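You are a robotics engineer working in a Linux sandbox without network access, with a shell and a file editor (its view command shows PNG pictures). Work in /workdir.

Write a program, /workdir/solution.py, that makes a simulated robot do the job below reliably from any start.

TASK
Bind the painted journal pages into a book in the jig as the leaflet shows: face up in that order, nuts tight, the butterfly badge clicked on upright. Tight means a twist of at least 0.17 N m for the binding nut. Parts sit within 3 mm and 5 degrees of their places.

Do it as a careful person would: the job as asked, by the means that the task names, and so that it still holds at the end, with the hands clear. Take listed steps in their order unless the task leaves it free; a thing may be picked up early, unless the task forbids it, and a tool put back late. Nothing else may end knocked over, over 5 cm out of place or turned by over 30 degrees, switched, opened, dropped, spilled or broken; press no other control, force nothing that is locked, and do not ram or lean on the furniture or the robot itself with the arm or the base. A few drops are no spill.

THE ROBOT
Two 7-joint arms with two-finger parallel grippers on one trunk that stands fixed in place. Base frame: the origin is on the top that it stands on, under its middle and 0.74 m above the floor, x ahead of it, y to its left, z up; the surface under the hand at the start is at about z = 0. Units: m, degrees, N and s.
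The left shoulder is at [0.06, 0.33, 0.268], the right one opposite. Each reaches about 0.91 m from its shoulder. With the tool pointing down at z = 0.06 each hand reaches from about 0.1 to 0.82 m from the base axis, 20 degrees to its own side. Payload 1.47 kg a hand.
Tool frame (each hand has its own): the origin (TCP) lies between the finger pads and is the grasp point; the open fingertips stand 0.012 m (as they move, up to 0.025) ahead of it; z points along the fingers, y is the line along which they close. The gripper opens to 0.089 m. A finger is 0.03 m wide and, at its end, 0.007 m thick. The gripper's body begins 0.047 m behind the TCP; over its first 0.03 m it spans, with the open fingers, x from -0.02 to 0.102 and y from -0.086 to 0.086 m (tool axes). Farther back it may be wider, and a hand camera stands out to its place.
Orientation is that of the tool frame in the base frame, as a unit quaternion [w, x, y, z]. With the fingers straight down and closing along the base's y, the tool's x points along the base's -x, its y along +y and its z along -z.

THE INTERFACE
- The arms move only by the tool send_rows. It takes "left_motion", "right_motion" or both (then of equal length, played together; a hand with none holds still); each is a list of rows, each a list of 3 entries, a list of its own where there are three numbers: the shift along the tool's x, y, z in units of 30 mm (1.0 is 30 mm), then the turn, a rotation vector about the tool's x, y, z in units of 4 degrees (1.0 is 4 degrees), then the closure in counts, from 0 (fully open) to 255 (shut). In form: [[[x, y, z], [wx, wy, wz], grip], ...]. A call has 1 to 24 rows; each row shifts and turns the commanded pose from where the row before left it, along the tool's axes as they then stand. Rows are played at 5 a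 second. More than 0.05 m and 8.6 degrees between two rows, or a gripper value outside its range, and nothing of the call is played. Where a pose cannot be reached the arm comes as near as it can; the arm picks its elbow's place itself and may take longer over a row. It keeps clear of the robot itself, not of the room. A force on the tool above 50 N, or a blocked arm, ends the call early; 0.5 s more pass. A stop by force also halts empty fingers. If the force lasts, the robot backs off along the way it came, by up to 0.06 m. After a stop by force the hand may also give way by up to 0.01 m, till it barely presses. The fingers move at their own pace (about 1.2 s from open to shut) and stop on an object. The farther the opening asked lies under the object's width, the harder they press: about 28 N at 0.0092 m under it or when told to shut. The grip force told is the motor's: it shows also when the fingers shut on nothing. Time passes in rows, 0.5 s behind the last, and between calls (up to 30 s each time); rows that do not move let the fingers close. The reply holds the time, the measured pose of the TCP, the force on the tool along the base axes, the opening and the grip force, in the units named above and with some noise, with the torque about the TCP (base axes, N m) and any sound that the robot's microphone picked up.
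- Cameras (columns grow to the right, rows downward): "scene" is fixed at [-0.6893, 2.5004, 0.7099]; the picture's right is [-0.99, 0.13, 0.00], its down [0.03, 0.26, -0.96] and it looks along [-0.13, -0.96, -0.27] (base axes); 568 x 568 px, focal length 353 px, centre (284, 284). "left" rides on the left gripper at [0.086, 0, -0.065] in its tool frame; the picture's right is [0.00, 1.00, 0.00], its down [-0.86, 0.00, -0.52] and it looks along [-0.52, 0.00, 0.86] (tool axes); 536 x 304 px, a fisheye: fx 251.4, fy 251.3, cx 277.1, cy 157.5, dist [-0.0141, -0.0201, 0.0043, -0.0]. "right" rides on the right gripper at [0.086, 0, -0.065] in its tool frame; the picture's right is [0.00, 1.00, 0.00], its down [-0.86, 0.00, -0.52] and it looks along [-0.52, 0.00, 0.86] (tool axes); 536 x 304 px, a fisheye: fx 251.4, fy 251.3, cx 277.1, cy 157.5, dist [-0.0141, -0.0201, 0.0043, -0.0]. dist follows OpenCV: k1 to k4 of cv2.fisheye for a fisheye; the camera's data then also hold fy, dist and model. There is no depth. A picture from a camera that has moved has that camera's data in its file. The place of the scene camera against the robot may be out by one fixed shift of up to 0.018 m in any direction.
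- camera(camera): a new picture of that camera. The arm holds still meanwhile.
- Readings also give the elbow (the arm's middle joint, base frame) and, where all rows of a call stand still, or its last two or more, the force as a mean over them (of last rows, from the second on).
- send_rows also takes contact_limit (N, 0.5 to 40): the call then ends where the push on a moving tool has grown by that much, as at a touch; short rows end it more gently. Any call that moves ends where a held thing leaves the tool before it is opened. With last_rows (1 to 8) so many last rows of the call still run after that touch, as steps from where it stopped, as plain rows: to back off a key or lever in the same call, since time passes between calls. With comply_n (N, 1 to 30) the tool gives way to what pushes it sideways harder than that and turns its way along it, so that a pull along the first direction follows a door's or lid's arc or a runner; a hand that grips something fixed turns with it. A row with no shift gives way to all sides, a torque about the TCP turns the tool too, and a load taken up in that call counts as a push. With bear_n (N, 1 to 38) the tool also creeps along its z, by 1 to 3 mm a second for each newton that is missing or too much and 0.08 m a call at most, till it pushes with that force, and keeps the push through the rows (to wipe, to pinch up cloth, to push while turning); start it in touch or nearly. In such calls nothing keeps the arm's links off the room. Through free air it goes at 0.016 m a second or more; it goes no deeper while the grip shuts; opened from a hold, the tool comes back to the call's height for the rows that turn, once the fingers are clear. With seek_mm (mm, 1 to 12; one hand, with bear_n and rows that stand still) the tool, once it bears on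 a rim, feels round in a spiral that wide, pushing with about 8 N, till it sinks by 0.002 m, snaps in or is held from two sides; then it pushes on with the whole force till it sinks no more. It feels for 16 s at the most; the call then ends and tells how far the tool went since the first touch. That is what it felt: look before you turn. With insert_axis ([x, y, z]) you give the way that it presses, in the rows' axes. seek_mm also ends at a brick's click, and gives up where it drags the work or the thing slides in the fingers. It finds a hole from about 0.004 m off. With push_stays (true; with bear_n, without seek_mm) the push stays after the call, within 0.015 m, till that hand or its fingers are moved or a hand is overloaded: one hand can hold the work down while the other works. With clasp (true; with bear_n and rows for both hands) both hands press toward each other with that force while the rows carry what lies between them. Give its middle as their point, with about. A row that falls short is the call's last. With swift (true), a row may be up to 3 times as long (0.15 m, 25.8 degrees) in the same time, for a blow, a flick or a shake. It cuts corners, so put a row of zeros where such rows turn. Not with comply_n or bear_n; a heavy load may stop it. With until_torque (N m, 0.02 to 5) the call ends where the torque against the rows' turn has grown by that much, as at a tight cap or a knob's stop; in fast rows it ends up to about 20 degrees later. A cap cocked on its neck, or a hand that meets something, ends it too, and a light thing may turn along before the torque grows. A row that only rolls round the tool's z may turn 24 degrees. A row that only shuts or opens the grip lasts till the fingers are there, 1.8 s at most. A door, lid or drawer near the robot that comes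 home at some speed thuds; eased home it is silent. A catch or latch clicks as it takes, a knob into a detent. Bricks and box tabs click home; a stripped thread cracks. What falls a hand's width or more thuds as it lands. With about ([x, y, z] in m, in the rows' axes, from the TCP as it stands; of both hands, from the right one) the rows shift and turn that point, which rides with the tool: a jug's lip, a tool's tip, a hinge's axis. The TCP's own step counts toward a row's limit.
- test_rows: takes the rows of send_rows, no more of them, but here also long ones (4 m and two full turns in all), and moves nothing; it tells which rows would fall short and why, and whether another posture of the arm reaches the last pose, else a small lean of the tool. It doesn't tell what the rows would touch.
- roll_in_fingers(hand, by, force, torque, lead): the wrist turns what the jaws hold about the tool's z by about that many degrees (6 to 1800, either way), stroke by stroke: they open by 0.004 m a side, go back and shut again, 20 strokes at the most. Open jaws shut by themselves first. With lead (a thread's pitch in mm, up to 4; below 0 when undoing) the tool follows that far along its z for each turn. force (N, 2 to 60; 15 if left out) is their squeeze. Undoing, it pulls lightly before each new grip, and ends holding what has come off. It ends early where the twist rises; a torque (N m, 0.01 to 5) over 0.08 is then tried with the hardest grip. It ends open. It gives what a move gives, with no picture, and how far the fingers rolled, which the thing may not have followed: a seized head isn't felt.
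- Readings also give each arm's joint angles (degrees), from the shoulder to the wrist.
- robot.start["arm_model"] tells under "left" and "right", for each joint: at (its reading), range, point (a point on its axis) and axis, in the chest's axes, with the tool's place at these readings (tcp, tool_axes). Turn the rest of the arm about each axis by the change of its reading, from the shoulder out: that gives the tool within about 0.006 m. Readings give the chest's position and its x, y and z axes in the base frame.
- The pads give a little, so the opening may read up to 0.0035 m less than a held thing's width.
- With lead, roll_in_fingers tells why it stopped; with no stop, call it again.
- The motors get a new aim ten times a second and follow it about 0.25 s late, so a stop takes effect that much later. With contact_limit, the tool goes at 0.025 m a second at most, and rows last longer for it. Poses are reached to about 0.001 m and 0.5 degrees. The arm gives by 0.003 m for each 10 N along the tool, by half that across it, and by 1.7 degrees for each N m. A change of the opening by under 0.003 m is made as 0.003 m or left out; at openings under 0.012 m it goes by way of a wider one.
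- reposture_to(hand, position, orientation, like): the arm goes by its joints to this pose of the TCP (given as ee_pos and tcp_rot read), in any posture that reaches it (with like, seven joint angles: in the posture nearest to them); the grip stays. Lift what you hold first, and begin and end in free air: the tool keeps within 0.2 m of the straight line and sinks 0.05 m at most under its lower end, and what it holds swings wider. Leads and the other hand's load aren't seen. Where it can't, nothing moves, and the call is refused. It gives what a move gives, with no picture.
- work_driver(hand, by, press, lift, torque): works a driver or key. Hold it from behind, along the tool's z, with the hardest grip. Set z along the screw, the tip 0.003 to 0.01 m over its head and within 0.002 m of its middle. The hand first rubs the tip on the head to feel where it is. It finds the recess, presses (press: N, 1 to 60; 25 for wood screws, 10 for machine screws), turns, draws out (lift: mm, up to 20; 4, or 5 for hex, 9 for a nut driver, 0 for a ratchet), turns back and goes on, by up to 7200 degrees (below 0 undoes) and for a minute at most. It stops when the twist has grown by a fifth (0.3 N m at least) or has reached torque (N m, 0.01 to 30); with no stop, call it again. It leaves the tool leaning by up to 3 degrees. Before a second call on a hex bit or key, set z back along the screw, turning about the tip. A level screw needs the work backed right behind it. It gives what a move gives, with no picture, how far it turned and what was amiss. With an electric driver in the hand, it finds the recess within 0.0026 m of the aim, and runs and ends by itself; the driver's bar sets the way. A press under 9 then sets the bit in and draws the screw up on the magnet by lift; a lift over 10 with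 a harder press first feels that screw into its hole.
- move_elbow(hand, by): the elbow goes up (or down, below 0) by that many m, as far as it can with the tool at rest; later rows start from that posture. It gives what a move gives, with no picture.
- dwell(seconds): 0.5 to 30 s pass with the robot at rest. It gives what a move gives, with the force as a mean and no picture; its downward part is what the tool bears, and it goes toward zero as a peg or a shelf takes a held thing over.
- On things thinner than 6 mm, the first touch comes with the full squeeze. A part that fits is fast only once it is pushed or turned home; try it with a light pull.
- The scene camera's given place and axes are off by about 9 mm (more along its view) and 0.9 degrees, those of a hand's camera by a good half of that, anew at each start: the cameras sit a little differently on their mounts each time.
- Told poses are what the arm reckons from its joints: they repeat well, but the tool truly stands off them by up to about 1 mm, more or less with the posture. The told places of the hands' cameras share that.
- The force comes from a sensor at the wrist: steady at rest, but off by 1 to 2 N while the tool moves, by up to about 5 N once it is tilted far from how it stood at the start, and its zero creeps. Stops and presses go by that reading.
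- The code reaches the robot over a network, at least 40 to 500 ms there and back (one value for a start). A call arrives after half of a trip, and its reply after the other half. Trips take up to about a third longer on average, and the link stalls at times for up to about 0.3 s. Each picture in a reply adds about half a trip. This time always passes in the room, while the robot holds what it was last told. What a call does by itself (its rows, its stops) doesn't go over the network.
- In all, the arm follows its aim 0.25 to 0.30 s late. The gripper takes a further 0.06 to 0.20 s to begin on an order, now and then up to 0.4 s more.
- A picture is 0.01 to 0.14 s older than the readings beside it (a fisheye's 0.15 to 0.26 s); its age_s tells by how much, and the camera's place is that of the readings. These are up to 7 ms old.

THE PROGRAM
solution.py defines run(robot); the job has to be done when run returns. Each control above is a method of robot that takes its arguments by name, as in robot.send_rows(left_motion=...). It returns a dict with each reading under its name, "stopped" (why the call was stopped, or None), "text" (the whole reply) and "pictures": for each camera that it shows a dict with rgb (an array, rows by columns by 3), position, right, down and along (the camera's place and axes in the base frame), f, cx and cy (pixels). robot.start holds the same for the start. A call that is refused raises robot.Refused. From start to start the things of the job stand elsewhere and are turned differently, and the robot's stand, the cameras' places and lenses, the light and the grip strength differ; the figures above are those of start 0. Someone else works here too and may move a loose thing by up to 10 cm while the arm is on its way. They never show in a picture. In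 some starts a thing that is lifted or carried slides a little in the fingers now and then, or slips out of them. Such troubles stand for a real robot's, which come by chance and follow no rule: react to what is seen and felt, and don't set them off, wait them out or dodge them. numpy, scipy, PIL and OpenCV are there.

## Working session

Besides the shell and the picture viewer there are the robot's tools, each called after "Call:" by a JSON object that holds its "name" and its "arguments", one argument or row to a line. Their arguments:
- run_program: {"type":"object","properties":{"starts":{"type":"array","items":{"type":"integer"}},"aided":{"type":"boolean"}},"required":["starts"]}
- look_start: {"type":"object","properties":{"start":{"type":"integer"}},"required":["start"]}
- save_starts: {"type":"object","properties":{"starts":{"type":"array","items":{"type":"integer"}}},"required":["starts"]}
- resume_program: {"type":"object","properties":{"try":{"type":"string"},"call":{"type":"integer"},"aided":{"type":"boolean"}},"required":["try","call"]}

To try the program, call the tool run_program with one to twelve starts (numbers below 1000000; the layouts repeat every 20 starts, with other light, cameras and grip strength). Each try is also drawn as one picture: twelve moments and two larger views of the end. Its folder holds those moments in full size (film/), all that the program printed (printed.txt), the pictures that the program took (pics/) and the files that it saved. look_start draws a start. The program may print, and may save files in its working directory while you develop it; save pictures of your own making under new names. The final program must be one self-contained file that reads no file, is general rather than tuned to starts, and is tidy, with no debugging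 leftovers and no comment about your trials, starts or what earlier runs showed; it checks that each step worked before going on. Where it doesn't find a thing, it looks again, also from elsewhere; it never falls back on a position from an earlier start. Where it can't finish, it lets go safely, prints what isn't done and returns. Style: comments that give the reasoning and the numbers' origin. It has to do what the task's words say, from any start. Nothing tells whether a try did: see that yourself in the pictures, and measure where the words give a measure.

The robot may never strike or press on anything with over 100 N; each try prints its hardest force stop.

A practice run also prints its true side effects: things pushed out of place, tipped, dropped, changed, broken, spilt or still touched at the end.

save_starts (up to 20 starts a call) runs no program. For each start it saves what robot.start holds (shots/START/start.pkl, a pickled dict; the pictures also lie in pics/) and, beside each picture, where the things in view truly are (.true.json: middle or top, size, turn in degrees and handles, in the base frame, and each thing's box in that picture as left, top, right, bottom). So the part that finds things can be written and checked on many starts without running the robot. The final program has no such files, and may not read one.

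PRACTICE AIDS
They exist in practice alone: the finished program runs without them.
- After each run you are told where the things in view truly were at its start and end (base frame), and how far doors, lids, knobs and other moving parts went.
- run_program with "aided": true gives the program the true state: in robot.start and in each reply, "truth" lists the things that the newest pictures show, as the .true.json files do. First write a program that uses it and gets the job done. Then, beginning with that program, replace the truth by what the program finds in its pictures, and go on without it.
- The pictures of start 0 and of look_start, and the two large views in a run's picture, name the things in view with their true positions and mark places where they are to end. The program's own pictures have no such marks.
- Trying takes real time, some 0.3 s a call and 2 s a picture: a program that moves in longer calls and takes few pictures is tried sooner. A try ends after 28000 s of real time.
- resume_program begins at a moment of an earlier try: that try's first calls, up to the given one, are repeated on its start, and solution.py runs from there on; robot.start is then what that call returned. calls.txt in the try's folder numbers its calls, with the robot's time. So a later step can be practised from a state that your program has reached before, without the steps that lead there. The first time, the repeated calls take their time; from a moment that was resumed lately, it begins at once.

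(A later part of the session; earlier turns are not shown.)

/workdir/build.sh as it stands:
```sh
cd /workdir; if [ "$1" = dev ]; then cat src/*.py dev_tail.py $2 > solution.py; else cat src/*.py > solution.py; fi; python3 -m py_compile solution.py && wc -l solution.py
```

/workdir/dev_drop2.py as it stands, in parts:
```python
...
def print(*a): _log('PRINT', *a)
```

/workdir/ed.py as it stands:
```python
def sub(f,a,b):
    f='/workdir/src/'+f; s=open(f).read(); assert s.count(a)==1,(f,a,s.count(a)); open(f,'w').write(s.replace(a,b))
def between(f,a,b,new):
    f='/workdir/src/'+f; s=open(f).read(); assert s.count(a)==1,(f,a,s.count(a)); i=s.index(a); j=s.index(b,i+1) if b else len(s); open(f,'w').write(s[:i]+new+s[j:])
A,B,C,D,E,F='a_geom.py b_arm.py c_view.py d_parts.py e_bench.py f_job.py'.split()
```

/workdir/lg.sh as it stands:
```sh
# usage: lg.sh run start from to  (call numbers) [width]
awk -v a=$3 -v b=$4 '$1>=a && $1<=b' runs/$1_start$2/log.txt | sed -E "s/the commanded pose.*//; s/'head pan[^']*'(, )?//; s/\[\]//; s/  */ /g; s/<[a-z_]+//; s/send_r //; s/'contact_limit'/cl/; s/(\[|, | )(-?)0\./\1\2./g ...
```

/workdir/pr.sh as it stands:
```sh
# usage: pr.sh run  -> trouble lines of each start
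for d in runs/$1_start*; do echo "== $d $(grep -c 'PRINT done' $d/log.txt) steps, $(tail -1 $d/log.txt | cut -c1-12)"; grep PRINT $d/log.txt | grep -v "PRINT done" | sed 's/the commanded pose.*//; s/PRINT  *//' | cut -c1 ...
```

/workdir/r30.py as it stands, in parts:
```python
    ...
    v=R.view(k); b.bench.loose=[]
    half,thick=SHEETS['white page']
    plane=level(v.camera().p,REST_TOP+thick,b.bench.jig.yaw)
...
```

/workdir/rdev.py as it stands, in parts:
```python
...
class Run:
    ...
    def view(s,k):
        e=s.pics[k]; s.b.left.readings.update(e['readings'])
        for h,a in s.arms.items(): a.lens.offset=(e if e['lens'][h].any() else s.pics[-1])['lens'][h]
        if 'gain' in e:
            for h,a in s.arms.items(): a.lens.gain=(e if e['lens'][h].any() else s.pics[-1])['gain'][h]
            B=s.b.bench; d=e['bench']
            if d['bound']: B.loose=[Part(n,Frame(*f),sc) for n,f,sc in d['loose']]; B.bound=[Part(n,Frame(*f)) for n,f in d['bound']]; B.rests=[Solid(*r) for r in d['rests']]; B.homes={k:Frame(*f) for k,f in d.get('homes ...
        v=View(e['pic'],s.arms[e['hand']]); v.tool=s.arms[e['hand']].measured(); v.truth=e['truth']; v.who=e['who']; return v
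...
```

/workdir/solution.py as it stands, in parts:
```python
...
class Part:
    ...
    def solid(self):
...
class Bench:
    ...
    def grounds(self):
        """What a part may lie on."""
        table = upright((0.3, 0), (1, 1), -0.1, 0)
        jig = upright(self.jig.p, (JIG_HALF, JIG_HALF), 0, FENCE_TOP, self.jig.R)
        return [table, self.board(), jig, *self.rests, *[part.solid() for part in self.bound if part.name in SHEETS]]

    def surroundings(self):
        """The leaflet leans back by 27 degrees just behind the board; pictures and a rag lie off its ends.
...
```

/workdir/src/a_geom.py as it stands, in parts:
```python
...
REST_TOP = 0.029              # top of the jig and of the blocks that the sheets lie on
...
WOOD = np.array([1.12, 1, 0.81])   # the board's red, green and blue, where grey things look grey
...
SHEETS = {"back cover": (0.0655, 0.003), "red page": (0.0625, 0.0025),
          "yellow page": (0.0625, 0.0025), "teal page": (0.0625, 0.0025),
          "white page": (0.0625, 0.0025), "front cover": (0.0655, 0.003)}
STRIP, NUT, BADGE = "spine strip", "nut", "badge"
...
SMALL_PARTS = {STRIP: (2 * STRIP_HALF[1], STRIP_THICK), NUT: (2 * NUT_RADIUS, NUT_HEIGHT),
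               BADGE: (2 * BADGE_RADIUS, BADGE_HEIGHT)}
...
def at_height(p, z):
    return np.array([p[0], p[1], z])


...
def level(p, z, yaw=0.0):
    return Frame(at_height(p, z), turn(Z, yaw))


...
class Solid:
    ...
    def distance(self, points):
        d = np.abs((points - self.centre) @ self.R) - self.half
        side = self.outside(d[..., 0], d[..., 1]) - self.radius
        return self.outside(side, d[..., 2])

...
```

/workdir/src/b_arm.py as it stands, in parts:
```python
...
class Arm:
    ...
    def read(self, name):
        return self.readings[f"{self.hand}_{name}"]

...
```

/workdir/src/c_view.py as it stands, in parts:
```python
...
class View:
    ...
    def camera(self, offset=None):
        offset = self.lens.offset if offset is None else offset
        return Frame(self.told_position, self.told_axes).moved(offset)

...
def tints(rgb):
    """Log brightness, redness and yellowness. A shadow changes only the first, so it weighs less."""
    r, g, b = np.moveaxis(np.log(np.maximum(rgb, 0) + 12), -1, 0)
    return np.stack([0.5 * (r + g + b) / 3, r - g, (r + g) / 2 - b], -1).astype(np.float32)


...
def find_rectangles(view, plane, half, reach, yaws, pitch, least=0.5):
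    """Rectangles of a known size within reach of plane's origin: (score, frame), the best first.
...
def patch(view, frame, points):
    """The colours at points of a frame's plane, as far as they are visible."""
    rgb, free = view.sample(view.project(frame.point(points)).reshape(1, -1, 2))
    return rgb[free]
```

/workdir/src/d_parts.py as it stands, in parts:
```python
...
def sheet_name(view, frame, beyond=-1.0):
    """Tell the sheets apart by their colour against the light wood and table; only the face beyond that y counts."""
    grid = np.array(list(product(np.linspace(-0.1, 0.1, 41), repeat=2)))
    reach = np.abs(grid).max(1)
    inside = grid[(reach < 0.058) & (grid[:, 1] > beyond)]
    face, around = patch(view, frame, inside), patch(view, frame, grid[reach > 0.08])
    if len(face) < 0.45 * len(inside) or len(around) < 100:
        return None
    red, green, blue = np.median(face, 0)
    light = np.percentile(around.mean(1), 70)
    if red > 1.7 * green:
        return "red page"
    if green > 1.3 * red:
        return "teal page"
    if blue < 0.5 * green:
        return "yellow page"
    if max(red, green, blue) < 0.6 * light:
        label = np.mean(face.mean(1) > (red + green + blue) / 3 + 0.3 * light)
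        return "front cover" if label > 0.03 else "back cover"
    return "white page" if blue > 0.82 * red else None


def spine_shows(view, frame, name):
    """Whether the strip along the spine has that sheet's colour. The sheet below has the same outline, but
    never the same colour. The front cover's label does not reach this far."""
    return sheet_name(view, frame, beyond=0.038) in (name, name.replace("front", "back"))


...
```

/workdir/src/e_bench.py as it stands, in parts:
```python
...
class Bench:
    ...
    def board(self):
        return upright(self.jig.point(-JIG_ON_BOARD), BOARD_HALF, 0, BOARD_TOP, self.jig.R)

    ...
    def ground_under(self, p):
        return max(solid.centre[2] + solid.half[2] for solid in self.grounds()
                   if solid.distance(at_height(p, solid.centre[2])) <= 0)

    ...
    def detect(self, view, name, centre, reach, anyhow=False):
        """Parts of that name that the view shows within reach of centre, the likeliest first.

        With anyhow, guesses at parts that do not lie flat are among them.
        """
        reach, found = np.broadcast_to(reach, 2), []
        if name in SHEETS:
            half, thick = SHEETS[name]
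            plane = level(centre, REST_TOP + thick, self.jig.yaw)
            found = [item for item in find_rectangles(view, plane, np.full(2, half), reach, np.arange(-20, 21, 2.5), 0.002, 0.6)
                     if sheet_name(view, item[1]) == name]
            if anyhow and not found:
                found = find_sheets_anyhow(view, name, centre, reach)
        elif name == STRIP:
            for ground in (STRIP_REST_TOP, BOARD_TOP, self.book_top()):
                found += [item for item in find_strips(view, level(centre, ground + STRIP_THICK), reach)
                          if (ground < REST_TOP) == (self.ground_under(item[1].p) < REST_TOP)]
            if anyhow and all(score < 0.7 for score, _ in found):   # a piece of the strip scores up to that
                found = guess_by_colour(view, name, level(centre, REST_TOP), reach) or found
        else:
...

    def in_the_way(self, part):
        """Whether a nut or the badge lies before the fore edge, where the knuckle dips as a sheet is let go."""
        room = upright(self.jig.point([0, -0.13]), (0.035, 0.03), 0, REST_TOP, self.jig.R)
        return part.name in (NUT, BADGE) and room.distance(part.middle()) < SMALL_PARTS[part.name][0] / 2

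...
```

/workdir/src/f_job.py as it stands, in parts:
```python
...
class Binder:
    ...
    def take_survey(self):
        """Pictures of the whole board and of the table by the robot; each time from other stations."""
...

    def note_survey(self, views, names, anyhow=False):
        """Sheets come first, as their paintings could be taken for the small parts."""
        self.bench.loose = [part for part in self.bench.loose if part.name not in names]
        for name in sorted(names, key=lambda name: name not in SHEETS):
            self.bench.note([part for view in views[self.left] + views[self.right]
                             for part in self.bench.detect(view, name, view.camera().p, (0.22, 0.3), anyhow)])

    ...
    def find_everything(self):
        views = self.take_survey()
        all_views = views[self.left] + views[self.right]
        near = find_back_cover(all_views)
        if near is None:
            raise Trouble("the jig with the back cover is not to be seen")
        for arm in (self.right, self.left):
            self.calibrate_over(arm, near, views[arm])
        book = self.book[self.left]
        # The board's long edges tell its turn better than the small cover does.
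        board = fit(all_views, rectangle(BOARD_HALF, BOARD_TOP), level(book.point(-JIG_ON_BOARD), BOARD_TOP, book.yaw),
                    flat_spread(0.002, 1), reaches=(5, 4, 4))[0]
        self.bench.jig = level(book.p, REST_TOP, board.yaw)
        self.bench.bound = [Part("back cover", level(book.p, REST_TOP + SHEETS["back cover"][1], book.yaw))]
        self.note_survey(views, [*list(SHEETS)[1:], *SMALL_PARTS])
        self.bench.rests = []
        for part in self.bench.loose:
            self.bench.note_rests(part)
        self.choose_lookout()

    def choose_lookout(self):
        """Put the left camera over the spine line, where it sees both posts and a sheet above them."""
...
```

```bash
cd /workdir && cat > r31.py <<'E'
import sys,os; args=sys.argv[1:]; sys.argv=['x']
exec(open('rdev.py').read())
for d in args:
    r,s=int(d.split('/')[1][:3]),int(d.split('start')[1])
    try: R=Run(r,s)
    except Exception as e: continue
    b=R.b; ks=[k for k,e in enumerate(R.pics) if e['who'].startswith('take_survey<find_ev')][:8]
    if not R.pics[0]['truth'] or b.bench.jig is None: continue
    T={}
    for k in ks:
        for t in R.pics[k]['truth']: T[t['name']]=np.array(t['centre'])
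    out={n:[0,0] for n in list(SHEETS)[1:]}
    for k in ks:
        v=R.view(k)
        for half,thick in ((.0625,.0025),(.0655,.003)):
            plane=level(v.camera().p,REST_TOP+thick,b.bench.jig.yaw)
            for sc,F in find_rectangles(v,plane,np.full(2,half),np.array([.22,.3]),np.arange(-20,21,2.5),.002,.4):
                n=sheet_name(v,F)
                if n not in out or SHEETS[n][0]!=half: continue
                if b.bench.board().distance(at_height(F.p,.005))>-0.03: continue
                t=[c for m,c in T.items() if n.split()[0] in m and ('cover' in m or 'page' in m)]
                good=bool(t) and np.linalg.norm(t[0][:2]-F.p[:2])<.006
                out[n][not good]=max(out[n][not good],sc)
    print(r,s,' '.join('%s %.2f/%.2f'%(n[:3],*x) for n,x in out.items()),flush=True)
E
(python3 r31.py runs/033_* runs/030_* > /tmp/a.txt 2>&1 &) ; timeout 560 python3 r31.py runs/035_* runs/029_* > /tmp/b.txt 2>&1; sleep 5; cat /tmp/a.txt /tmp/b.txt
```

```text
33 160 red 0.00/0.00 yel 0.00/0.00 tea 0.00/0.00 whi 0.00/0.00 fro 0.00/0.00
33 162 red 0.00/0.00 yel 0.00/0.00 tea 0.00/0.00 whi 0.00/0.00 fro 0.00/0.00
33 164 red 0.00/0.00 yel 0.00/0.00 tea 0.00/0.00 whi 0.00/0.00 fro 0.00/0.00
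33 165 red 0.00/0.00 yel 0.00/0.00 tea 0.00/0.00 whi 0.00/0.00 fro 0.00/0.00
33 166 red 0.00/0.00 yel 0.00/0.00 tea 0.00/0.00 whi 0.00/0.00 fro 0.00/0.00
33 167 red 0.00/0.00 yel 0.00/0.00 tea 0.00/0.00 whi 0.00/0.00 fro 0.00/0.00
33 169 red 0.00/0.00 yel 0.00/0.00 tea 0.00/0.00 whi 0.00/0.00 fro 0.00/0.00
33 171 red 0.00/0.00 yel 0.00/0.00 tea 0.00/0.00 whi 0.00/0.00 fro 0.00/0.00
33 173 red 0.00/0.00 yel 0.00/0.00 tea 0.00/0.00 whi 0.00/0.00 fro 0.00/0.00
33 176 red 0.00/0.00 yel 0.00/0.00 tea 0.00/0.00 whi 0.00/0.00 fro 0.00/0.00
33 178 red 0.00/0.00 yel 0.00/0.00 tea 0.00/0.00 whi 0.00/0.00 fro 0.00/0.00
33 179 red 0.00/0.00 yel 0.00/0.00 tea 0.00/0.00 whi 0.00/0.00 fro 0.00/0.00
30 120 red 0.00/0.00 yel 0.00/0.00 tea 0.00/0.00 whi 0.00/0.00 fro 0.00/0.00
30 122 red 0.00/0.00 yel 0.00/0.00 tea 0.00/0.00 whi 0.00/0.00 fro 0.00/0.00
30 123 red 0.00/0.00 yel 0.00/0.00 tea 0.00/0.00 whi 0.00/0.00 fro 0.00/0.00
30 125 red 0.00/0.00 yel 0.00/0.00 tea 0.00/0.00 whi 0.00/0.00 fro 0.00/0.00
30 127 red 0.00/0.00 yel 0.00/0.00 tea 0.00/0.00 whi 0.00/0.00 fro 0.00/0.00
30 129 red 0.00/0.00 yel 0.00/0.00 tea 0.00/0.00 whi 0.00/0.00 fro 0.00/0.00
30 130 red 0.00/0.00 yel 0.00/0.00 tea 0.00/0.00 whi 0.00/0.00 fro 0.00/0.00
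30 133 red 0.00/0.00 yel 0.00/0.00 tea 0.00/0.00 whi 0.00/0.00 fro 0.00/0.00
35 180 red 0.00/0.00 yel 0.00/0.00 tea 0.00/0.00 whi 0.00/0.00 fro 0.00/0.00
35 182 red 0.00/0.00 yel 0.00/0.00 tea 0.00/0.00 whi 0.00/0.00 fro 0.00/0.00
35 183 red 0.00/0.00 yel 0.00/0.00 tea 0.00/0.00 whi 0.00/0.00 fro 0.00/0.00
35 185 red 0.00/0.00 yel 0.00/0.00 tea 0.00/0.00 whi 0.00/0.00 fro 0.00/0.00
35 187 red 0.00/0.00 yel 0.00/0.00 tea 0.00/0.00 whi 0.00/0.00 fro 0.00/0.00
35 190 red 0.00/0.00 yel 0.00/0.00 tea 0.00/0.00 whi 0.00/0.00 fro 0.00/0.00
35 192 red 0.00/0.00 yel 0.00/0.00 tea 0.00/0.00 whi 0.00/0.00 fro 0.00/0.00
35 194 red 0.00/0.00 yel 0.00/0.00 tea 0.00/0.00 whi 0.00/0.00 fro 0.00/0.00
35 195 red 0.00/0.00 yel 0.00/0.00 tea 0.00/0.00 whi 0.00/0.00 fro 0.00/0.00
35 197 red 0.00/0.00 yel 0.00/0.00 tea 0.00/0.00 whi 0.00/0.00 fro 0.00/0.00
29 103 red 0.00/0.00 yel 0.00/0.00 tea 0.00/0.00 whi 0.00/0.00 fro 0.00/0.00
29 105 red 0.00/0.00 yel 0.00/0.00 tea 0.00/0.00 whi 0.00/0.00 fro 0.00/0.00
29 107 red 0.00/0.00 yel 0.00/0.00 tea 0.00/0.00 whi 0.00/0.00 fro 0.00/0.00
29 111 red 0.00/0.00 yel 0.00/0.00 tea 0.00/0.00 whi 0.00/0.00 fro 0.00/0.00
29 113 red 0.00/0.00 yel 0.00/0.00 tea 0.00/0.00 whi 0.00/0.00 fro 0.00/0.00
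29 114 red 0.00/0.00 yel 0.00/0.00 tea 0.00/0.00 whi 0.00/0.00 fro 0.00/0.00
29 115 red 0.00/0.00 yel 0.00/0.00 tea 0.00/0.00 whi 0.00/0.00 fro 0.00/0.00
29 117 red 0.00/0.00 yel 0.00/0.00 tea 0.00/0.00 whi 0.00/0.00 fro 0.00/0.00
29 16 red 0.00/0.00 yel 0.00/0.00 tea 0.00/0.00 whi 0.00/0.00 fro 0.00/0.00
29 18 red 0.00/0.00 yel 0.00/0.00 tea 0.00/0.00 whi 0.00/0.00 fro 0.00/0.00
29 2 red 0.00/0.00 yel 0.00/0.00 tea 0.00/0.00 whi 0.00/0.00 fro 0.00/0.00
29 4 red 0.00/0.00 yel 0.00/0.00 tea 0.00/0.00 whi 0.00/0.00 fro 0.00/0.00
```

```bash
cd /workdir && sed -i 's/if b.bench.board().distance(at_height(F.p,.005))>-0.03: continue/if b.bench.board().distance(at_height(F.p,.005))>0: continue/' r31.py && (python3 r31.py runs/033_* runs/030_* > /tmp/a.txt 2>&1 &) ; timeout 560 python3 r31.py runs/035_* runs/029_* > /tmp/b.txt 2>&1; sleep 5; cat /tmp/a.txt /tmp/b.txt
```

```text
33 160 red 0.85/0.68 yel 0.81/0.66 tea 0.79/0.69 whi 0.68/0.59 fro 0.80/0.63
33 162 red 0.82/0.65 yel 0.83/0.72 tea 0.79/0.68 whi 0.68/0.59 fro 0.77/0.58
33 164 red 0.82/0.65 yel 0.83/0.70 tea 0.79/0.69 whi 0.66/0.59 fro 0.78/0.59
33 165 red 0.82/0.65 yel 0.83/0.69 tea 0.78/0.65 whi 0.69/0.56 fro 0.81/0.63
33 166 red 0.85/0.69 yel 0.79/0.67 tea 0.79/0.67 whi 0.65/0.57 fro 0.79/0.62
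33 167 red 0.84/0.66 yel 0.84/0.70 tea 0.82/0.68 whi 0.71/0.59 fro 0.80/0.63
33 169 red 0.83/0.65 yel 0.84/0.70 tea 0.79/0.66 whi 0.72/0.57 fro 0.80/0.63
33 171 red 0.85/0.66 yel 0.75/0.65 tea 0.79/0.69 whi 0.68/0.60 fro 0.82/0.62
33 173 red 0.83/0.66 yel 0.80/0.68 tea 0.78/0.68 whi 0.69/0.60 fro 0.79/0.60
33 176 red 0.83/0.66 yel 0.83/0.71 tea 0.79/0.70 whi 0.67/0.58 fro 0.80/0.61
33 178 red 0.81/0.63 yel 0.83/0.70 tea 0.80/0.66 whi 0.68/0.59 fro 0.77/0.61
33 179 red 0.84/0.66 yel 0.84/0.70 tea 0.80/0.70 whi 0.68/0.58 fro 0.82/0.64
30 120 red 0.84/0.67 yel 0.80/0.67 tea 0.79/0.68 whi 0.70/0.59 fro 0.79/0.62
30 122 red 0.81/0.64 yel 0.85/0.72 tea 0.81/0.70 whi 0.72/0.61 fro 0.76/0.58
30 123 red 0.83/0.65 yel 0.83/0.68 tea 0.81/0.69 whi 0.61/0.58 fro 0.68/0.59
30 125 red 0.83/0.67 yel 0.82/0.69 tea 0.78/0.65 whi 0.68/0.54 fro 0.78/0.62
30 127 red 0.84/0.67 yel 0.83/0.69 tea 0.80/0.68 whi 0.73/0.58 fro 0.82/0.62
30 129 red 0.82/0.64 yel 0.84/0.70 tea 0.81/0.67 whi 0.72/0.57 fro 0.79/0.60
30 130 red 0.85/0.69 yel 0.81/0.70 tea 0.81/0.70 whi 0.68/0.59 fro 0.79/0.62
30 133 red 0.85/0.68 yel 0.82/0.69 tea 0.79/0.68 whi 0.68/0.59 fro 0.80/0.61
35 180 red 0.83/0.66 yel 0.74/0.67 tea 0.79/0.69 whi 0.66/0.58 fro 0.79/0.60
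35 182 red 0.82/0.65 yel 0.84/0.72 tea 0.81/0.71 whi 0.69/0.59 fro 0.76/0.58
35 183 red 0.84/0.66 yel 0.82/0.67 tea 0.80/0.68 whi 0.58/0.58 fro 0.69/0.58
35 185 red 0.82/0.66 yel 0.85/0.71 tea 0.80/0.68 whi 0.73/0.59 fro 0.80/0.62
35 187 red 0.81/0.64 yel 0.83/0.68 tea 0.79/0.66 whi 0.68/0.56 fro 0.79/0.61
35 190 red 0.84/0.69 yel 0.81/0.70 tea 0.82/0.70 whi 0.70/0.58 fro 0.76/0.61
35 192 red 0.84/0.67 yel 0.85/0.71 tea 0.81/0.70 whi 0.73/0.59 fro 0.81/0.62
35 194 red 0.82/0.64 yel 0.84/0.70 tea 0.80/0.67 whi 0.71/0.58 fro 0.79/0.59
35 195 red 0.84/0.67 yel 0.82/0.68 tea 0.79/0.68 whi 0.59/0.58 fro 0.72/0.63
35 197 red 0.82/0.65 yel 0.83/0.70 tea 0.80/0.70 whi 0.65/0.60 fro 0.77/0.63
29 103 red 0.85/0.67 yel 0.83/0.68 tea 0.80/0.68 whi 0.62/0.59 fro 0.76/0.62
29 105 red 0.83/0.66 yel 0.83/0.70 tea 0.78/0.65 whi 0.68/0.57 fro 0.79/0.61
29 107 red 0.82/0.66 yel 0.81/0.68 tea 0.79/0.66 whi 0.69/0.56 fro 0.80/0.62
29 111 red 0.84/0.65 yel 0.81/0.69 tea 0.80/0.71 whi 0.72/0.61 fro 0.78/0.62
29 113 red 0.84/0.67 yel 0.75/0.67 tea 0.81/0.70 whi 0.69/0.59 fro 0.80/0.61
29 114 red 0.83/0.63 yel 0.82/0.69 tea 0.79/0.67 whi 0.70/0.57 fro 0.80/0.63
29 115 red 0.84/0.64 yel 0.83/0.69 tea 0.82/0.70 whi 0.65/0.53 fro 0.70/0.60
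29 117 red 0.83/0.67 yel 0.83/0.70 tea 0.80/0.70 whi 0.65/0.58 fro 0.81/0.66
29 16 red 0.84/0.66 yel 0.84/0.71 tea 0.80/0.71 whi 0.75/0.58 fro 0.81/0.63
29 18 red 0.82/0.64 yel 0.83/0.70 tea 0.79/0.66 whi 0.70/0.58 fro 0.78/0.62
29 2 red 0.83/0.65 yel 0.82/0.70 tea 0.77/0.68 whi 0.65/0.57 fro 0.79/0.61
29 4 red 0.82/0.64 yel 0.83/0.71 tea 0.80/0.69 whi 0.68/0.60 fro 0.76/0.58
```

```bash
cd /workdir && cat > r31.py <<'E'
import sys,os; args=sys.argv[1:]; sys.argv=['x']
exec(open('rdev.py').read())
def wood_share(view,frame):
    face=tints(patch(view,frame,np.array(list(product(np.linspace(-.058,.058,21),repeat=2)))))
    return np.mean(np.linalg.norm(face[:,1:]-tints(200*WOOD)[1:],axis=1)<0.11)
for d in args:
    r,s=int(d.split('/')[1][:3]),int(d.split('start')[1])
    try: R=Run(r,s)
    except Exception as e: continue
    b=R.b; ks=[k for k,e in enumerate(R.pics) if e['who'].startswith('take_survey<find_ev')][:8]
    if not R.pics[0]['truth'] or b.bench.jig is None: continue
    T={}
    for k in ks:
        for t in R.pics[k]['truth']: T[t['name']]=np.array(t['centre'])
    out={n:[0,0] for n in list(SHEETS)[1:]}; where={}
    for k in ks:
        v=R.view(k)
        for half,thick in ((.0625,.0025),(.0655,.003)):
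            plane=level(v.camera().p,REST_TOP+thick,b.bench.jig.yaw)
            for sc,F in find_rectangles(v,plane,np.full(2,half),np.array([.22,.3]),np.arange(-20,21,2.5),.002,.45):
                n=sheet_name(v,F)
                if n not in out or SHEETS[n][0]!=half: continue
                if b.bench.board().distance(at_height(F.p,.005))>0: continue
                t=[c for m,c in T.items() if n.split()[0] in m and ('cover' in m or 'page' in m)]
                good=bool(t) and np.linalg.norm(t[0][:2]-F.p[:2])<.006
                sc-=wood_share(v,F)
                if sc>out[n][not good]:
                    out[n][not good]=sc
                    if not good: where[n]=(k,(F.p-t[0])[:2].round(3))
    print(r,s,' '.join('%s %.2f/%.2f'%(n[:3],*x) for n,x in out.items()),where.get('white page'),where.get('front cover'),flush=True)
E
(python3 r31.py runs/030_* runs/029_start103 runs/029_start115 > /tmp/a.txt 2>&1 &) ; timeout 560 python3 r31.py runs/035_*  > /tmp/b.txt 2>&1; sleep 5; cat /tmp/a.txt /tmp/b.txt
```

```text
30 120 red 0.84/0.53 yel 0.80/0.52 tea 0.79/0.54 whi 0.70/0.47 fro 0.78/0.58 (0, array([ 0.023, -0.002])) (5, array([ 0.013, -0.001]))
30 122 red 0.81/0.51 yel 0.85/0.54 tea 0.81/0.56 whi 0.72/0.48 fro 0.75/0.56 (0, array([ 0.021, -0.002])) (5, array([0.014, 0.   ]))
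30 123 red 0.83/0.52 yel 0.83/0.53 tea 0.81/0.54 whi 0.61/0.41 fro 0.67/0.54 (3, array([-0.159,  0.218])) (4, array([0.012, 0.   ]))
30 125 red 0.83/0.54 yel 0.82/0.56 tea 0.78/0.50 whi 0.68/0.45 fro 0.78/0.58 (1, array([ 0.024, -0.002])) (5, array([0.014, 0.003]))
30 127 red 0.84/0.55 yel 0.83/0.55 tea 0.80/0.59 whi 0.73/0.46 fro 0.82/0.60 (0, array([ 0.024, -0.004])) (5, array([0.015, 0.001]))
30 129 red 0.82/0.54 yel 0.84/0.55 tea 0.81/0.56 whi 0.72/0.48 fro 0.78/0.58 (1, array([ 0.023, -0.001])) (5, array([0.014, 0.002]))
30 130 red 0.85/0.54 yel 0.81/0.53 tea 0.81/0.55 whi 0.68/0.47 fro 0.78/0.54 (0, array([ 0.022, -0.002])) (2, array([-0.123,  0.352]))
30 133 red 0.84/0.53 yel 0.82/0.53 tea 0.79/0.54 whi 0.68/0.46 fro 0.79/0.58 (0, array([ 0.023, -0.002])) (5, array([ 0.015, -0.   ]))
29 103 red 0.84/0.54 yel 0.83/0.52 tea 0.80/0.52 whi 0.62/0.40 fro 0.75/0.54 (3, array([-0.158,  0.218])) (5, array([ 0.014, -0.   ]))
29 115 red 0.83/0.53 yel 0.83/0.59 tea 0.82/0.56 whi 0.65/0.46 fro 0.70/0.57 (0, array([ 0.023, -0.003])) (4, array([ 0.013, -0.   ]))
35 180 red 0.83/0.52 yel 0.74/0.56 tea 0.79/0.54 whi 0.66/0.45 fro 0.78/0.58 (0, array([ 0.024, -0.002])) (5, array([0.015, 0.   ]))
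35 182 red 0.82/0.51 yel 0.84/0.52 tea 0.81/0.56 whi 0.68/0.47 fro 0.75/0.56 (0, array([ 0.022, -0.002])) (5, array([0.014, 0.   ]))
35 183 red 0.83/0.53 yel 0.82/0.50 tea 0.80/0.55 whi 0.58/0.41 fro 0.69/0.54 (3, array([-0.159,  0.219])) (4, array([ 0.014, -0.   ]))
35 185 red 0.82/0.53 yel 0.85/0.56 tea 0.80/0.59 whi 0.72/0.47 fro 0.79/0.60 (1, array([ 0.022, -0.003])) (5, array([ 0.015, -0.   ]))
35 187 red 0.81/0.57 yel 0.83/0.55 tea 0.79/0.55 whi 0.68/0.46 fro 0.78/0.58 (0, array([ 0.024, -0.003])) (5, array([0.014, 0.   ]))
35 190 red 0.84/0.56 yel 0.81/0.52 tea 0.82/0.54 whi 0.70/0.46 fro 0.76/0.54 (1, array([ 0.023, -0.001])) (0, array([-0.121,  0.356]))
35 192 red 0.83/0.54 yel 0.85/0.52 tea 0.81/0.55 whi 0.72/0.49 fro 0.80/0.59 (3, array([-0.213,  0.155])) (5, array([0.015, 0.001]))
35 194 red 0.82/0.52 yel 0.84/0.54 tea 0.80/0.55 whi 0.70/0.46 fro 0.78/0.58 (0, array([ 0.023, -0.003])) (5, array([0.014, 0.001]))
35 195 red 0.84/0.53 yel 0.82/0.52 tea 0.79/0.53 whi 0.59/0.40 fro 0.72/0.58 (3, array([-0.158,  0.218])) (4, array([ 0.014, -0.   ]))
35 197 red 0.82/0.53 yel 0.83/0.57 tea 0.80/0.55 whi 0.65/0.45 fro 0.77/0.58 (3, array([-0.208,  0.153])) (4, array([-0.124,  0.321]))
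```

```bash
cd /workdir; grep -l "no longer shows" runs/03[0-3]*/log.txt runs/029*/log.txt; sh pr.sh 033 | head -70
```

```text
runs/030_start127/log.txt
runs/031_start145/log.txt
runs/033_start166/log.txt
runs/033_start167/log.txt
runs/033_start171/log.txt
== runs/033_start160 10 steps,  582 1154.4 
== runs/033_start162 10 steps,  732 1372.6 
 173  254.5 the yellow page did not go onto the posts
 200  281.4 the yellow page did not go onto the posts
 217  300.1 the yellow page did not go onto the posts
 223  312.0 the right hand did not get where it was sent: stopped in row 8 (left hand): the force on the tool passed its limit at 58 N (the readings a
== runs/033_start164 10 steps,  552 1097.8 
== runs/033_start165 10 steps,  542 1192.0 
 238  388.3 the right hand did not get where it was sent: stopped in row 3 (right hand): the held thing left the tool; 
== runs/033_start166 10 steps,  581 1088.7 
 366  494.1 the nut no longer shows where it was
== runs/033_start167 6 steps,  742 1165.2 
 161  244.5 the right hand did not get where it was sent: stopped in row 3 (right hand): the held thing left the tool; 
 187  303.2 the jaws did not shut on the yellow page alone
 427  666.3 the spine strip does not sit at its place in the book
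 442  684.7 the spine strip does not lie flat
 458  705.5 the spine strip does not lie flat
 523  813.0 the spine strip no longer shows where it was
 538  832.0 the spine strip does not lie flat
 647 1018.5 the spine strip does not sit at its place in the book
 727 1147.6 neither hand can take the spine strip where it lies
 742 1165.2 neither hand can take the spine strip where it lies
 742 1165.2 NOT done: lay the spine strip on the posts; tighten the far nut; tighten the near nut; click the badge on
== runs/033_start169 10 steps,  656 1209.5 
== runs/033_start171 10 steps,  577 1049.0 
 148  213.0 the right hand did not get where it was sent: stopped in row 2 (right hand): the held thing left the tool; 
 510  970.8 the badge no longer shows where it was
== runs/033_start173 10 steps,  546 1200.0 
== runs/033_start176 6 steps,  773 1106.6 
 354  439.8 the right hand did not get where it was sent: stopped in row 6 (right hand): the held thing left the tool; 
 415  507.8 no spine strip is to be seen
 467  595.3 no spine strip is to be seen
 524  714.5 no spine strip is to be seen
 587  812.4 neither hand can take the spine strip where it lies
 650  910.7 no spine strip is to be seen
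 709 1007.2 no spine strip is to be seen
 768 1100.5 no spine strip is to be seen
 768 1100.5 NOT done: lay the spine strip on the posts; tighten the far nut; tighten the near nut; click the badge on
== runs/033_start178 10 steps,  624 1356.4 
== runs/033_start179 10 steps,  586 1069.3 
```

```bash
cd /workdir && cat dev_drop2.py; sh pr.sh 035 | tail -12; grep -h EXAM runs/035_start*/log.txt | awk '{$1="";$2=""; print}' | cut -c1-170 | grep -v "page\|cover" | awk 'NR%2==0' | head -90
```

```text
# ---- forced drops of the small parts, to practise the recovery
_BUDGET = {}
_move = Arm.move
def _move2(self, *goals, step=0.03):
    b = _STATE['b']; who = _sys._getframe(1).f_code.co_name
    if b.held and b.held[0] is self and b.held[1].name in SMALL_PARTS and _BUDGET.get('n', 0) > 0:
        up = _sys._getframe(2).f_code.co_name
        phase = 'travel' if who == 'carry' and up == 'fetch' else 'hover' if who in ('put_strip', 'put_round') else 'settle' if who == 'settle' else None
        if phase == _BUDGET['phase']:
            _BUDGET['n'] -= 1; _BUDGET['phase'] = _pick()
            poses = self.line(goals, step); k = int(round(_RNG.uniform(.3, 1) * len(poses)))
            w = self.read('grip_width') + 0.006
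            tail = (poses[k:] + [poses[-1]] * 3)[:3]
            self.play(poses[:k] + [p.opened(w) for p in tail[:2]] + [tail[2].opened(w)]); self.set_opening(0)
            if self.read('grip_width') < 0.002: raise Trouble('forced drop in %s %d/%d' % (phase, k, len(poses)))
            print('forced drop caught again'); return _move(self, *goals, step=step)
    _move(self, *goals, step=step)
Arm.move = _move2
def _pick(): return _RNG.choice(['travel', 'travel', 'travel', 'hover', 'settle'])
_examine = Binder.examine
def _examine2(self, part):
    r = _examine(self, part)
    if part.name in SMALL_PARTS:
        T = sorted([t for t in _STATE['truth'] if part.name in t['name']], key=lambda t: np.linalg.norm(np.array(t['centre']) - part.middle()))
        _log('    EXAM', part.name, r, part.middle() - at_height(self.bench.jig.p, 0), Rotation.from_matrix(part.frame.R).as_euler('ZYX', True).round().astype(int), *['| err %s t%s y%s' % ((1000 * (part.middle() - t['centre'])).round().astype(int), t['tilt'], t['yaw']) for t in T[:1]])
    return r
Binder.examine = _examine2
TRIES = 9
def _run(robot):
    global _RNG
    _RNG = np.random.default_rng(int(np.asarray(robot.start['pictures']['left']['rgb']).sum()))
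    b = Binder(robot); failed = []
    for text, step in b.steps():
        if 'nut' in text and any('strip' in f for f in failed): continue
        _BUDGET.update(n=3 if 'strip' in text or 'badge' in text else 2 if 'nut' in text else 0, phase=_pick())
        ok = b.attempt(step); _log('PRINT', 'done' if ok else 'FAILED', text)
        if not ok:
            failed.append(text); b.make_safe()
            if 'posts' in text and 'strip' not in text or 'find' in text: break
    _builtins.print('failed:', failed)
    b.make_safe(); b.right.park(); b.left.park()
def print(*a): _log('PRINT', *a)
 850 1402.6 forced drop in travel 2/3
 874 1437.4 neither hand can take the nut where it lies
 895 1466.6 neither hand can take the nut where it lies
 916 1501.8 neither hand can take the nut where it lies
 937 1535.7 neither hand can take the nut where it lies
 958 1565.0 neither hand can take the nut where it lies
 979 1599.5 neither hand can take the nut where it lies
1000 1637.3 neither hand can take the nut where it lies
1000 1637.3 FAILED tighten the near nut
1019 1671.2 forced drop in hover 0/1
1046 1707.5 forced drop in travel 1/2
1098 1801.2 forced drop caught again
  EXAM spine strip True [-0.0038 0.0161 0.0475] [1 0 0] | err [0 1 1] t0 y-89.0
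  EXAM spine strip True [-0.0013 0.1488 0.0115] [90 0 0] | err [-1 0 -1] t0 y-180.0
  EXAM nut True [-0.0144 0.2587 0.0145] [0 0 0] | err [-1 0 -1] t0 y-111.0
  EXAM nut True [0.029 0.1061 0.0145] [0 0 0] | err [ 0 1 -1] t180 y60.0
  EXAM nut True [-0.068 0.2443 0.0145] [0 0 0] | err [ 0 0 -1] t0 y-76.0
  EXAM nut True [-0.0392 0.1041 0.0145] [0 0 0] | err [-1 -1 -1] t180 y71.0
  EXAM badge True [0.1078 0.0929 0.0145] [-55 0 0] | err [-1 0 -1] t0 y-145.0
  EXAM nut True [-0.0089 -0.1178 0.0145] [0 0 0] | err [ 0 1 -1] t0 y68.0
  EXAM nut True [-0.125 0.1323 0.0055] [0 0 0] | err [0 0 0] t0 y108.0
  EXAM nut False [0.0352 0.0529 0.0145] [0 0 0] | err [-77 252 -1] t0 y68.0
  EXAM nut True [0.0366 0.0315 0.057 ] [-100 90 0] | err [0 1 0] t90 y-8.0
  EXAM badge True [ 0.1262 -0.1066 0.0145] [174 0 0] | err [ 0 1 -1] t0 y84.0
  EXAM spine strip True [-0.0003 0.0289 0.0475] [0 0 0] | err [-1 0 1] t0 y-90.0
  EXAM spine strip True [-0.0002 0.15 0.0133] [0 0 0] | err [-1 0 1] t0 y-90.0
  EXAM spine strip True [-0.0021 0.0965 0.0115] [0 0 0] | err [ 0 0 -1] t180 y90.0
  EXAM nut True [-0.1052 0.1572 0.0145] [0 0 0] | err [ 0 0 -1] t0 y100.0
  EXAM nut False [0.0363 0.0524 0.0145] [0 0 0] | err [ 20 -86 -1] t0 y-161.0
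  EXAM nut True [-0.0203 0.2314 0.0145] [0 0 0] | err [ 0 1 -1] t0 y-33.0
  EXAM nut True [0.0295 0.2419 0.0145] [0 0 0] | err [-1 1 -1] t0 y-162.0
  EXAM badge True [ 0.1405 -0.0501 0.0145] [96 0 0] | err [ 0 0 -1] t0 y6.0
  EXAM spine strip True [-0.0026 0.0205 0.0475] [-1 0 0] | err [1 0 1] t0 y-91.0
  EXAM spine strip True [0.0006 0.1796 0.0115] [0 0 0] | err [ 1 0 -1] t0 y-90.0
  EXAM spine strip True [0.0053 0.113 0.0215] [0 0 0] | err [ 1 0 -1] t0 y-90.0
  EXAM nut True [0.0017 0.1154 0.0145] [0 0 0] | err [ 1 0 -1] t0 y40.0
  EXAM spine strip True [-0.0191 -0.1701 0.0215] [0 0 0] | err [1 0 0] t0 y-90.0
  EXAM nut True [-0.0049 0.2005 0.0145] [0 0 0] | err [ 0 1 -1] t0 y90.0
  EXAM nut True [0.0098 0.1603 0.0145] [0 0 0] | err [ 0 1 -1] t0 y-14.0
  EXAM nut True [-0.0178 0.1708 0.0145] [0 0 0] | err [ 0 1 -1] t0 y132.0
  EXAM nut True [-0.021 0.0615 0.0505] [0 0 0] | err [ 2 0 -4] t180 y13.0
  EXAM nut True [-0.0225 0.0622 0.0505] [0 0 0] | err [ 0 0 -4] t180 y13.0
  EXAM badge True [0.1426 0.0262 0.0145] [44 0 0] | err [ 0 1 -1] t0 y-46.0
  EXAM badge True [0.0953 0.0137 0.0145] [17 0 0] | err [ 0 1 -10] t31 y-74.0
  EXAM badge True [0.0954 0.0129 0.0145] [17 0 0] | err [ 0 0 -10] t31 y-74.0
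  EXAM badge True [ 0.0063 -0.003 0.0505] [-2 0 0] | err [-1 1 -2] t8 y-92.0
  EXAM spine strip True [-0.0216 -0.1698 0.0215] [0 0 0] | err [0 0 0] t0 y-90.0
  EXAM nut True [-0.0129 0.098 0.0145] [0 0 0] | err [-1 0 -1] t180 y139.0
  EXAM nut True [0.0206 0.1495 0.0145] [0 0 0] | err [-1 -1 -1] t180 y46.0
  EXAM nut True [-0.0003 0.1826 0.0145] [0 0 0] | err [ 0 -1 -1] t180 y165.0
  EXAM nut True [-0.0202 0.2298 0.0145] [0 0 0] | err [ 0 -1 -1] t0 y-112.0
  EXAM badge True [ 0.1244 -0.1276 0.0145] [110 0 0] | err [ 0 0 -1] t0 y20.0
  EXAM spine strip True [-0.0004 0.0298 0.0475] [0 0 0] | err [0 1 1] t0 y-90.0
  EXAM nut True [0.0023 0.0909 0.0145] [0 0 0] | err [ 0 0 -1] t0 y-50.0
  EXAM nut True [0.0274 0.1071 0.0145] [0 0 0] | err [ 0 0 -1] t180 y61.0
  EXAM nut True [-0.1806 0.254 0.0055] [0 0 0] | err [ 1 0 -1] t0 y154.0
  EXAM badge True [ 0.1492 -0.1485 0.0145] [-108 0 0] | err [-1 0 -1] t0 y162.0
  EXAM badge True [ 0.0216 -0.036 0.0505] [-22 0 0] | err [0 0 1] t0 y-112.0
  EXAM badge True [ 0.1594 -0.1355 0.0145] [-87 0 0] | err [ 0 0 -1] t0 y-177.0
  EXAM spine strip True [-0.0205 -0.1689 0.0215] [0 0 0] | err [-1 0 0] t0 y-90.0
  EXAM spine strip True [-0.0052 -0.0285 0.0475] [2 0 0] | err [-1 1 1] t0 y-88.0
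  EXAM spine strip False [-0.0007 0.0873 0.0115] [0 0 0] | err [-73 -37 -1] t0 y-90.0
  EXAM spine strip True [-0.0015 0.029 0.0475] [0 0 0] | err [-1 0 1] t0 y-90.0
  EXAM nut True [-0.0205 0.2 0.0145] [0 0 0] | err [-1 0 -1] t0 y62.0
  EXAM nut True [-0.0576 0.0622 0.0505] [0 0 0] | err [-3 0 -4] t0 y-136.0
  EXAM badge True [ 0.1008 -0.1066 0.0145] [-1 0 0] | err [-1 1 -1] t0 y-92.0
  EXAM spine strip True [-0.0202 -0.1699 0.0215] [0 0 0] | err [0 0 0] t0 y-90.0
  EXAM spine strip True [0.0008 0.0236 0.0475] [0 0 0] | err [0 0 1] t0 y-90.0
  EXAM spine strip True [ 0.0311 -0.0269 0.0475] [-2 0 0] | err [0 0 1] t0 y-92.0
  EXAM spine strip True [ 0.0316 -0.0217 0.0475] [1 0 0] | err [0 1 1] t0 y-88.0
  EXAM nut True [0.0027 0.1512 0.0145] [0 0 0] | err [ 0 0 -1] t0 y-15.0
  EXAM nut True [0.035 0.0982 0.0145] [0 0 0] | err [ 0 1 -1] t0 y4.0
  EXAM nut True [-0.1023 0.0678 0.0145] [0 0 0] | err [ 0 0 -1] t0 y64.0
  EXAM nut True [-0.0519 0.0569 0.0505] [0 0 0] | err [-2 1 -4] t0 y73.0
  EXAM nut True [-0.0502 0.0562 0.0505] [0 0 0] | err [ 0 0 -4] t0 y73.0
  EXAM nut True [-0.0507 0.0547 0.0505] [0 0 0] | err [-1 -1 -4] t0 y73.0
  EXAM nut True [-0.0515 0.0549 0.0505] [0 0 0] | err [-2 -1 -4] t0 y73.0
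  EXAM badge True [ 0.0253 -0.0238 0.0505] [-11 0 0] | err [ 0 -1 -2] t7 y-101.0
  EXAM badge True [ 0.1106 -0.1385 0.0145] [-1 0 0] | err [ 0 1 -1] t0 y-91.0
```

```bash
cd /workdir && cp -r src src_bak_ctx9 && cat > e1.py <<'E'
from ed import *
sub(D,'''def spine_shows(''','''def find_sheets(view, name, plane, reach):
    """Sheets that lie level: (score, frame). With a shadow for its fourth edge, an outline would take in some wood."""
    found, half = [], np.full(2, SHEETS[name][0])
    for score, frame in find_rectangles(view, plane, half, reach, np.arange(-20, 21, 2.5), 0.002):
        if sheet_name(view, frame) == name:
            face = tints(patch(view, frame, np.array(list(product(np.linspace(-0.058, 0.058, 21), repeat=2)))))
            found.append((score - np.mean(np.linalg.norm(face - tints(200 * WOOD), axis=1, ) < 0.11), frame))
    return [item for item in found if item[0] > 0.5]


def spine_shows(''')
sub(D,"np.linalg.norm(face - tints(200 * WOOD), axis=1, )","np.linalg.norm((face - tints(200 * WOOD))[:, 1:], axis=1)")
sub(E,'''            half, thick = SHEETS[name]
            plane = level(centre, REST_TOP + thick, self.jig.yaw)
            found = [item for item in find_rectangles(view, plane, np.full(2, half), reach, np.arange(-20, 21, 2.5), 0.002, 0.6)
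                     if sheet_name(view, item[1]) == name]
''','''            found = [item for item in find_sheets(view, name, level(centre, REST_TOP + SHEETS[name][1], self.jig.yaw), reach)
                     if self.ground_under(item[1].p) > 0]
''')
sub(F,'''        self.note_survey(views, [*list(SHEETS)[1:], *SMALL_PARTS])
        self.bench.rests = []
''','''        self.bench.rests = []
        self.note_survey(views, [*list(SHEETS)[1:], *SMALL_PARTS])
        for _ in range(2):   # a part that has been overlooked might be run into
            if self.bench.missing():
                self.note_survey(self.take_survey(), self.bench.missing(), anew=False)
''')
sub(F,'''    def note_survey(self, views, names, anyhow=False):
        """Sheets come first, as their paintings could be taken for the small parts."""
        self.bench.loose = [part for part in self.bench.loose if part.name not in names]
''','''    def note_survey(self, views, names, anyhow=False, anew=True):
        """Sheets come first, as their paintings could be taken for the small parts."""
        self.bench.loose = [part for part in self.bench.loose if not (anew and part.name in names)]
''')
sub(E,'''    def in_the_way(''','''    def missing(self):
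        names = [part.name for part in self.loose + self.bound]
        return [name for name in (*SHEETS, *SMALL_PARTS) if names.count(name) < (2 if name == NUT else 1)]

    def in_the_way(''')
E
python3 e1.py; sh lg.sh 035 197 840 900 190
```

```text
 840 1388.5 carry repost r [.1833 .0982 .2002] w .0888 F [.2 .7 .4] [70 -3 4 125 0 58 -106] 
 842 1390.4 carry r [.1832 .0988 .0723] w .0888 F [.0 .8 .5] 
 844 1391.6 check_still_there camera right #111
 845 1394.1 carry r [.1831 .0989 .0513] w .04 F [.0 .4 .3] 
 846 1395.9 carry r {cl: 5} [.1829 .0986 .0357] w .04 F [.2 .7 .1] 
 847 1397.3 carry r [.183 .0984 .0356] w .0235 F [.1 .6 .3] 
 848 1399.2 carry r [.1826 .0982 .1] w .0235 F [.1 .2 -.2] 
 849 1401.0 carry r [.2493 .0835 .0998] w .0297 F [.2 .8 .2] 
 850 1402.6 carry r [.2493 .0836 .0997] w .0 F [.0 1.1 .1] 
 850 1402.6 PRINT forced drop in travel 2/3
 852 1406.4 seen_in_book r [.2496 .0831 .1999] w .0 F [.2 .5 .3] 
 853 1407.9 seen_in_book repost r [.3007 .0537 .2] w .0 F [.3 .6 .1] [52 1 -3 122 22 63 -112] 
 855 1409.7 seen_in_book r [.2999 .0535 .1161] w .0 F [.3 .8 .2] 
 856 1411.9 seen_in_book r [.2999 .0534 .1162] w .0888 F [.3 .9 .2] 
 858 1413.2 seen_in_book camera right #112
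 859 1415.1 look_at r [.2996 .0537 .1995] w .0888 F [.4 .5 .3] 
 860 1416.7 look_at repost r [.2785 .0326 .1999] w .0888 F [.5 .7 .2] [50 -12 1 137 25 50 -84] 
 862 1418.5 look_at r [.2785 .0331 .0885] w .0888 F [.7 .8 .1] 
 864 1419.8 look_at camera right #113
 864 1419.8 fit examine [.234 .0873 .056 ] y0.0 tilt0.0 sh0.44 | TRUE bindin [.236 .086 .055] y73.0 t0 z[.05 .061]
 865 1422.0 look_at r [.278 .0326 .1999] w .0888 F [.0 .3 .1] 
 866 1425.0 look_at repost r [.2401 .1946 .1998] w .0888 F [.4 .9 .4] [67 32 -2 77 12 88 -147] 
 868 1426.5 look_at r [.2403 .1942 .1256] w .0888 F [-.2 .8 .5] 
 870 1427.8 look_at camera right #114
 870 1427.8 EXAM nut True [-.0519 .0569 .0505] [0 0 0] | err [-2 1 -4] t0 y73.0
 871 1432.8 carry r [.2393 .1937 .1995] w .0888 F [-.1 .8 -.5] 
 872 1436.1 carry repost r [.2797 -.5751 .2999] w .0888 F [.3 .9 -.2] [-44 -30 -3 132 -2 77 -136] 
 874 1437.4 carry r [.2801 -.5748 .3004] w .0888 F [.3 .9 -.2] 
 874 1437.4 PRINT neither hand can take the nut where it lies
 875 1443.7 seen_in_book repost r [.3077 .0833 .1998] w .0888 F [.5 .8 .2] [50 13 2 105 16 75 -134] 
 877 1445.3 seen_in_book r [.3078 .0823 .117] w .0888 F [.7 .9 .5] 
 879 1446.6 seen_in_book camera right #115
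 880 1448.5 look_at r [.3079 .0824 .2] w .0888 F [.8 .6 .1] 
 881 1449.5 look_at repost r [.2926 .0874 .1998] w .0888 F [.7 .8 .1] [49 12 5 106 16 74 -132] 
 883 1451.0 look_at r [.293 .087 .1267] w .0888 F [.7 .7 .3] 
 885 1452.3 look_at camera right #116
 885 1452.3 fit examine [.2352 .0849 .056 ] y0.0 tilt0.0 sh0.47 | TRUE bindin [.236 .086 .055] y73.0 t0 z[.05 .061]
 886 1455.1 look_at r [.292 .0881 .1991] w .0888 F [.2 .8 .6] 
 887 1456.7 look_at repost r [.2403 .1923 .1994] w .0888 F [.4 .5 .3] [63 32 4 78 10 87 -145] 
 889 1458.3 look_at r [.2403 .1923 .1255] w .0888 F [.0 .9 .3] 
 891 1459.6 look_at camera right #117
 891 1459.6 EXAM nut True [-.0507 .0546 .0505] [0 0 0] | err [-1 -1 -4] t0 y73.0
 892 1461.4 carry r [.2403 .1922 .1992] w .0888 F [.2 1.0 .2] 
 893 1465.3 carry repost r [.2809 -.5743 .2994] w .0888 F [.2 .6 .3] [-44 -29 -3 132 -1 77 -137] 
 895 1466.6 carry r [.2808 -.5743 .2995] w .0888 F [.2 .7 .3] 
 895 1466.6 PRINT neither hand can take the nut where it lies
 896 1476.4 seen_in_book repost r [.3082 .0826 .1996] w .0888 F [.1 .5 .2] [50 13 2 105 16 75 -134] 
 898 1478.0 seen_in_book r [.3077 .0823 .1164] w .0888 F [.4 .8 .6] 
 900 1479.3 seen_in_book camera right #118
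```

```bash
cd /workdir && cat > e1.py <<'E'
from ed import *
sub(E,"*[part.solid() for part in self.bound if part.name in SHEETS]]\n\n    def surroundings","*[part.solid() for part in self.bound if part.name != NUT]]\n\n    def surroundings")
E
python3 e1.py; sh build.sh dev; python3 -c "import ast;ast.parse(open('solution.py').read())"
```

```text
2203 solution.py
```

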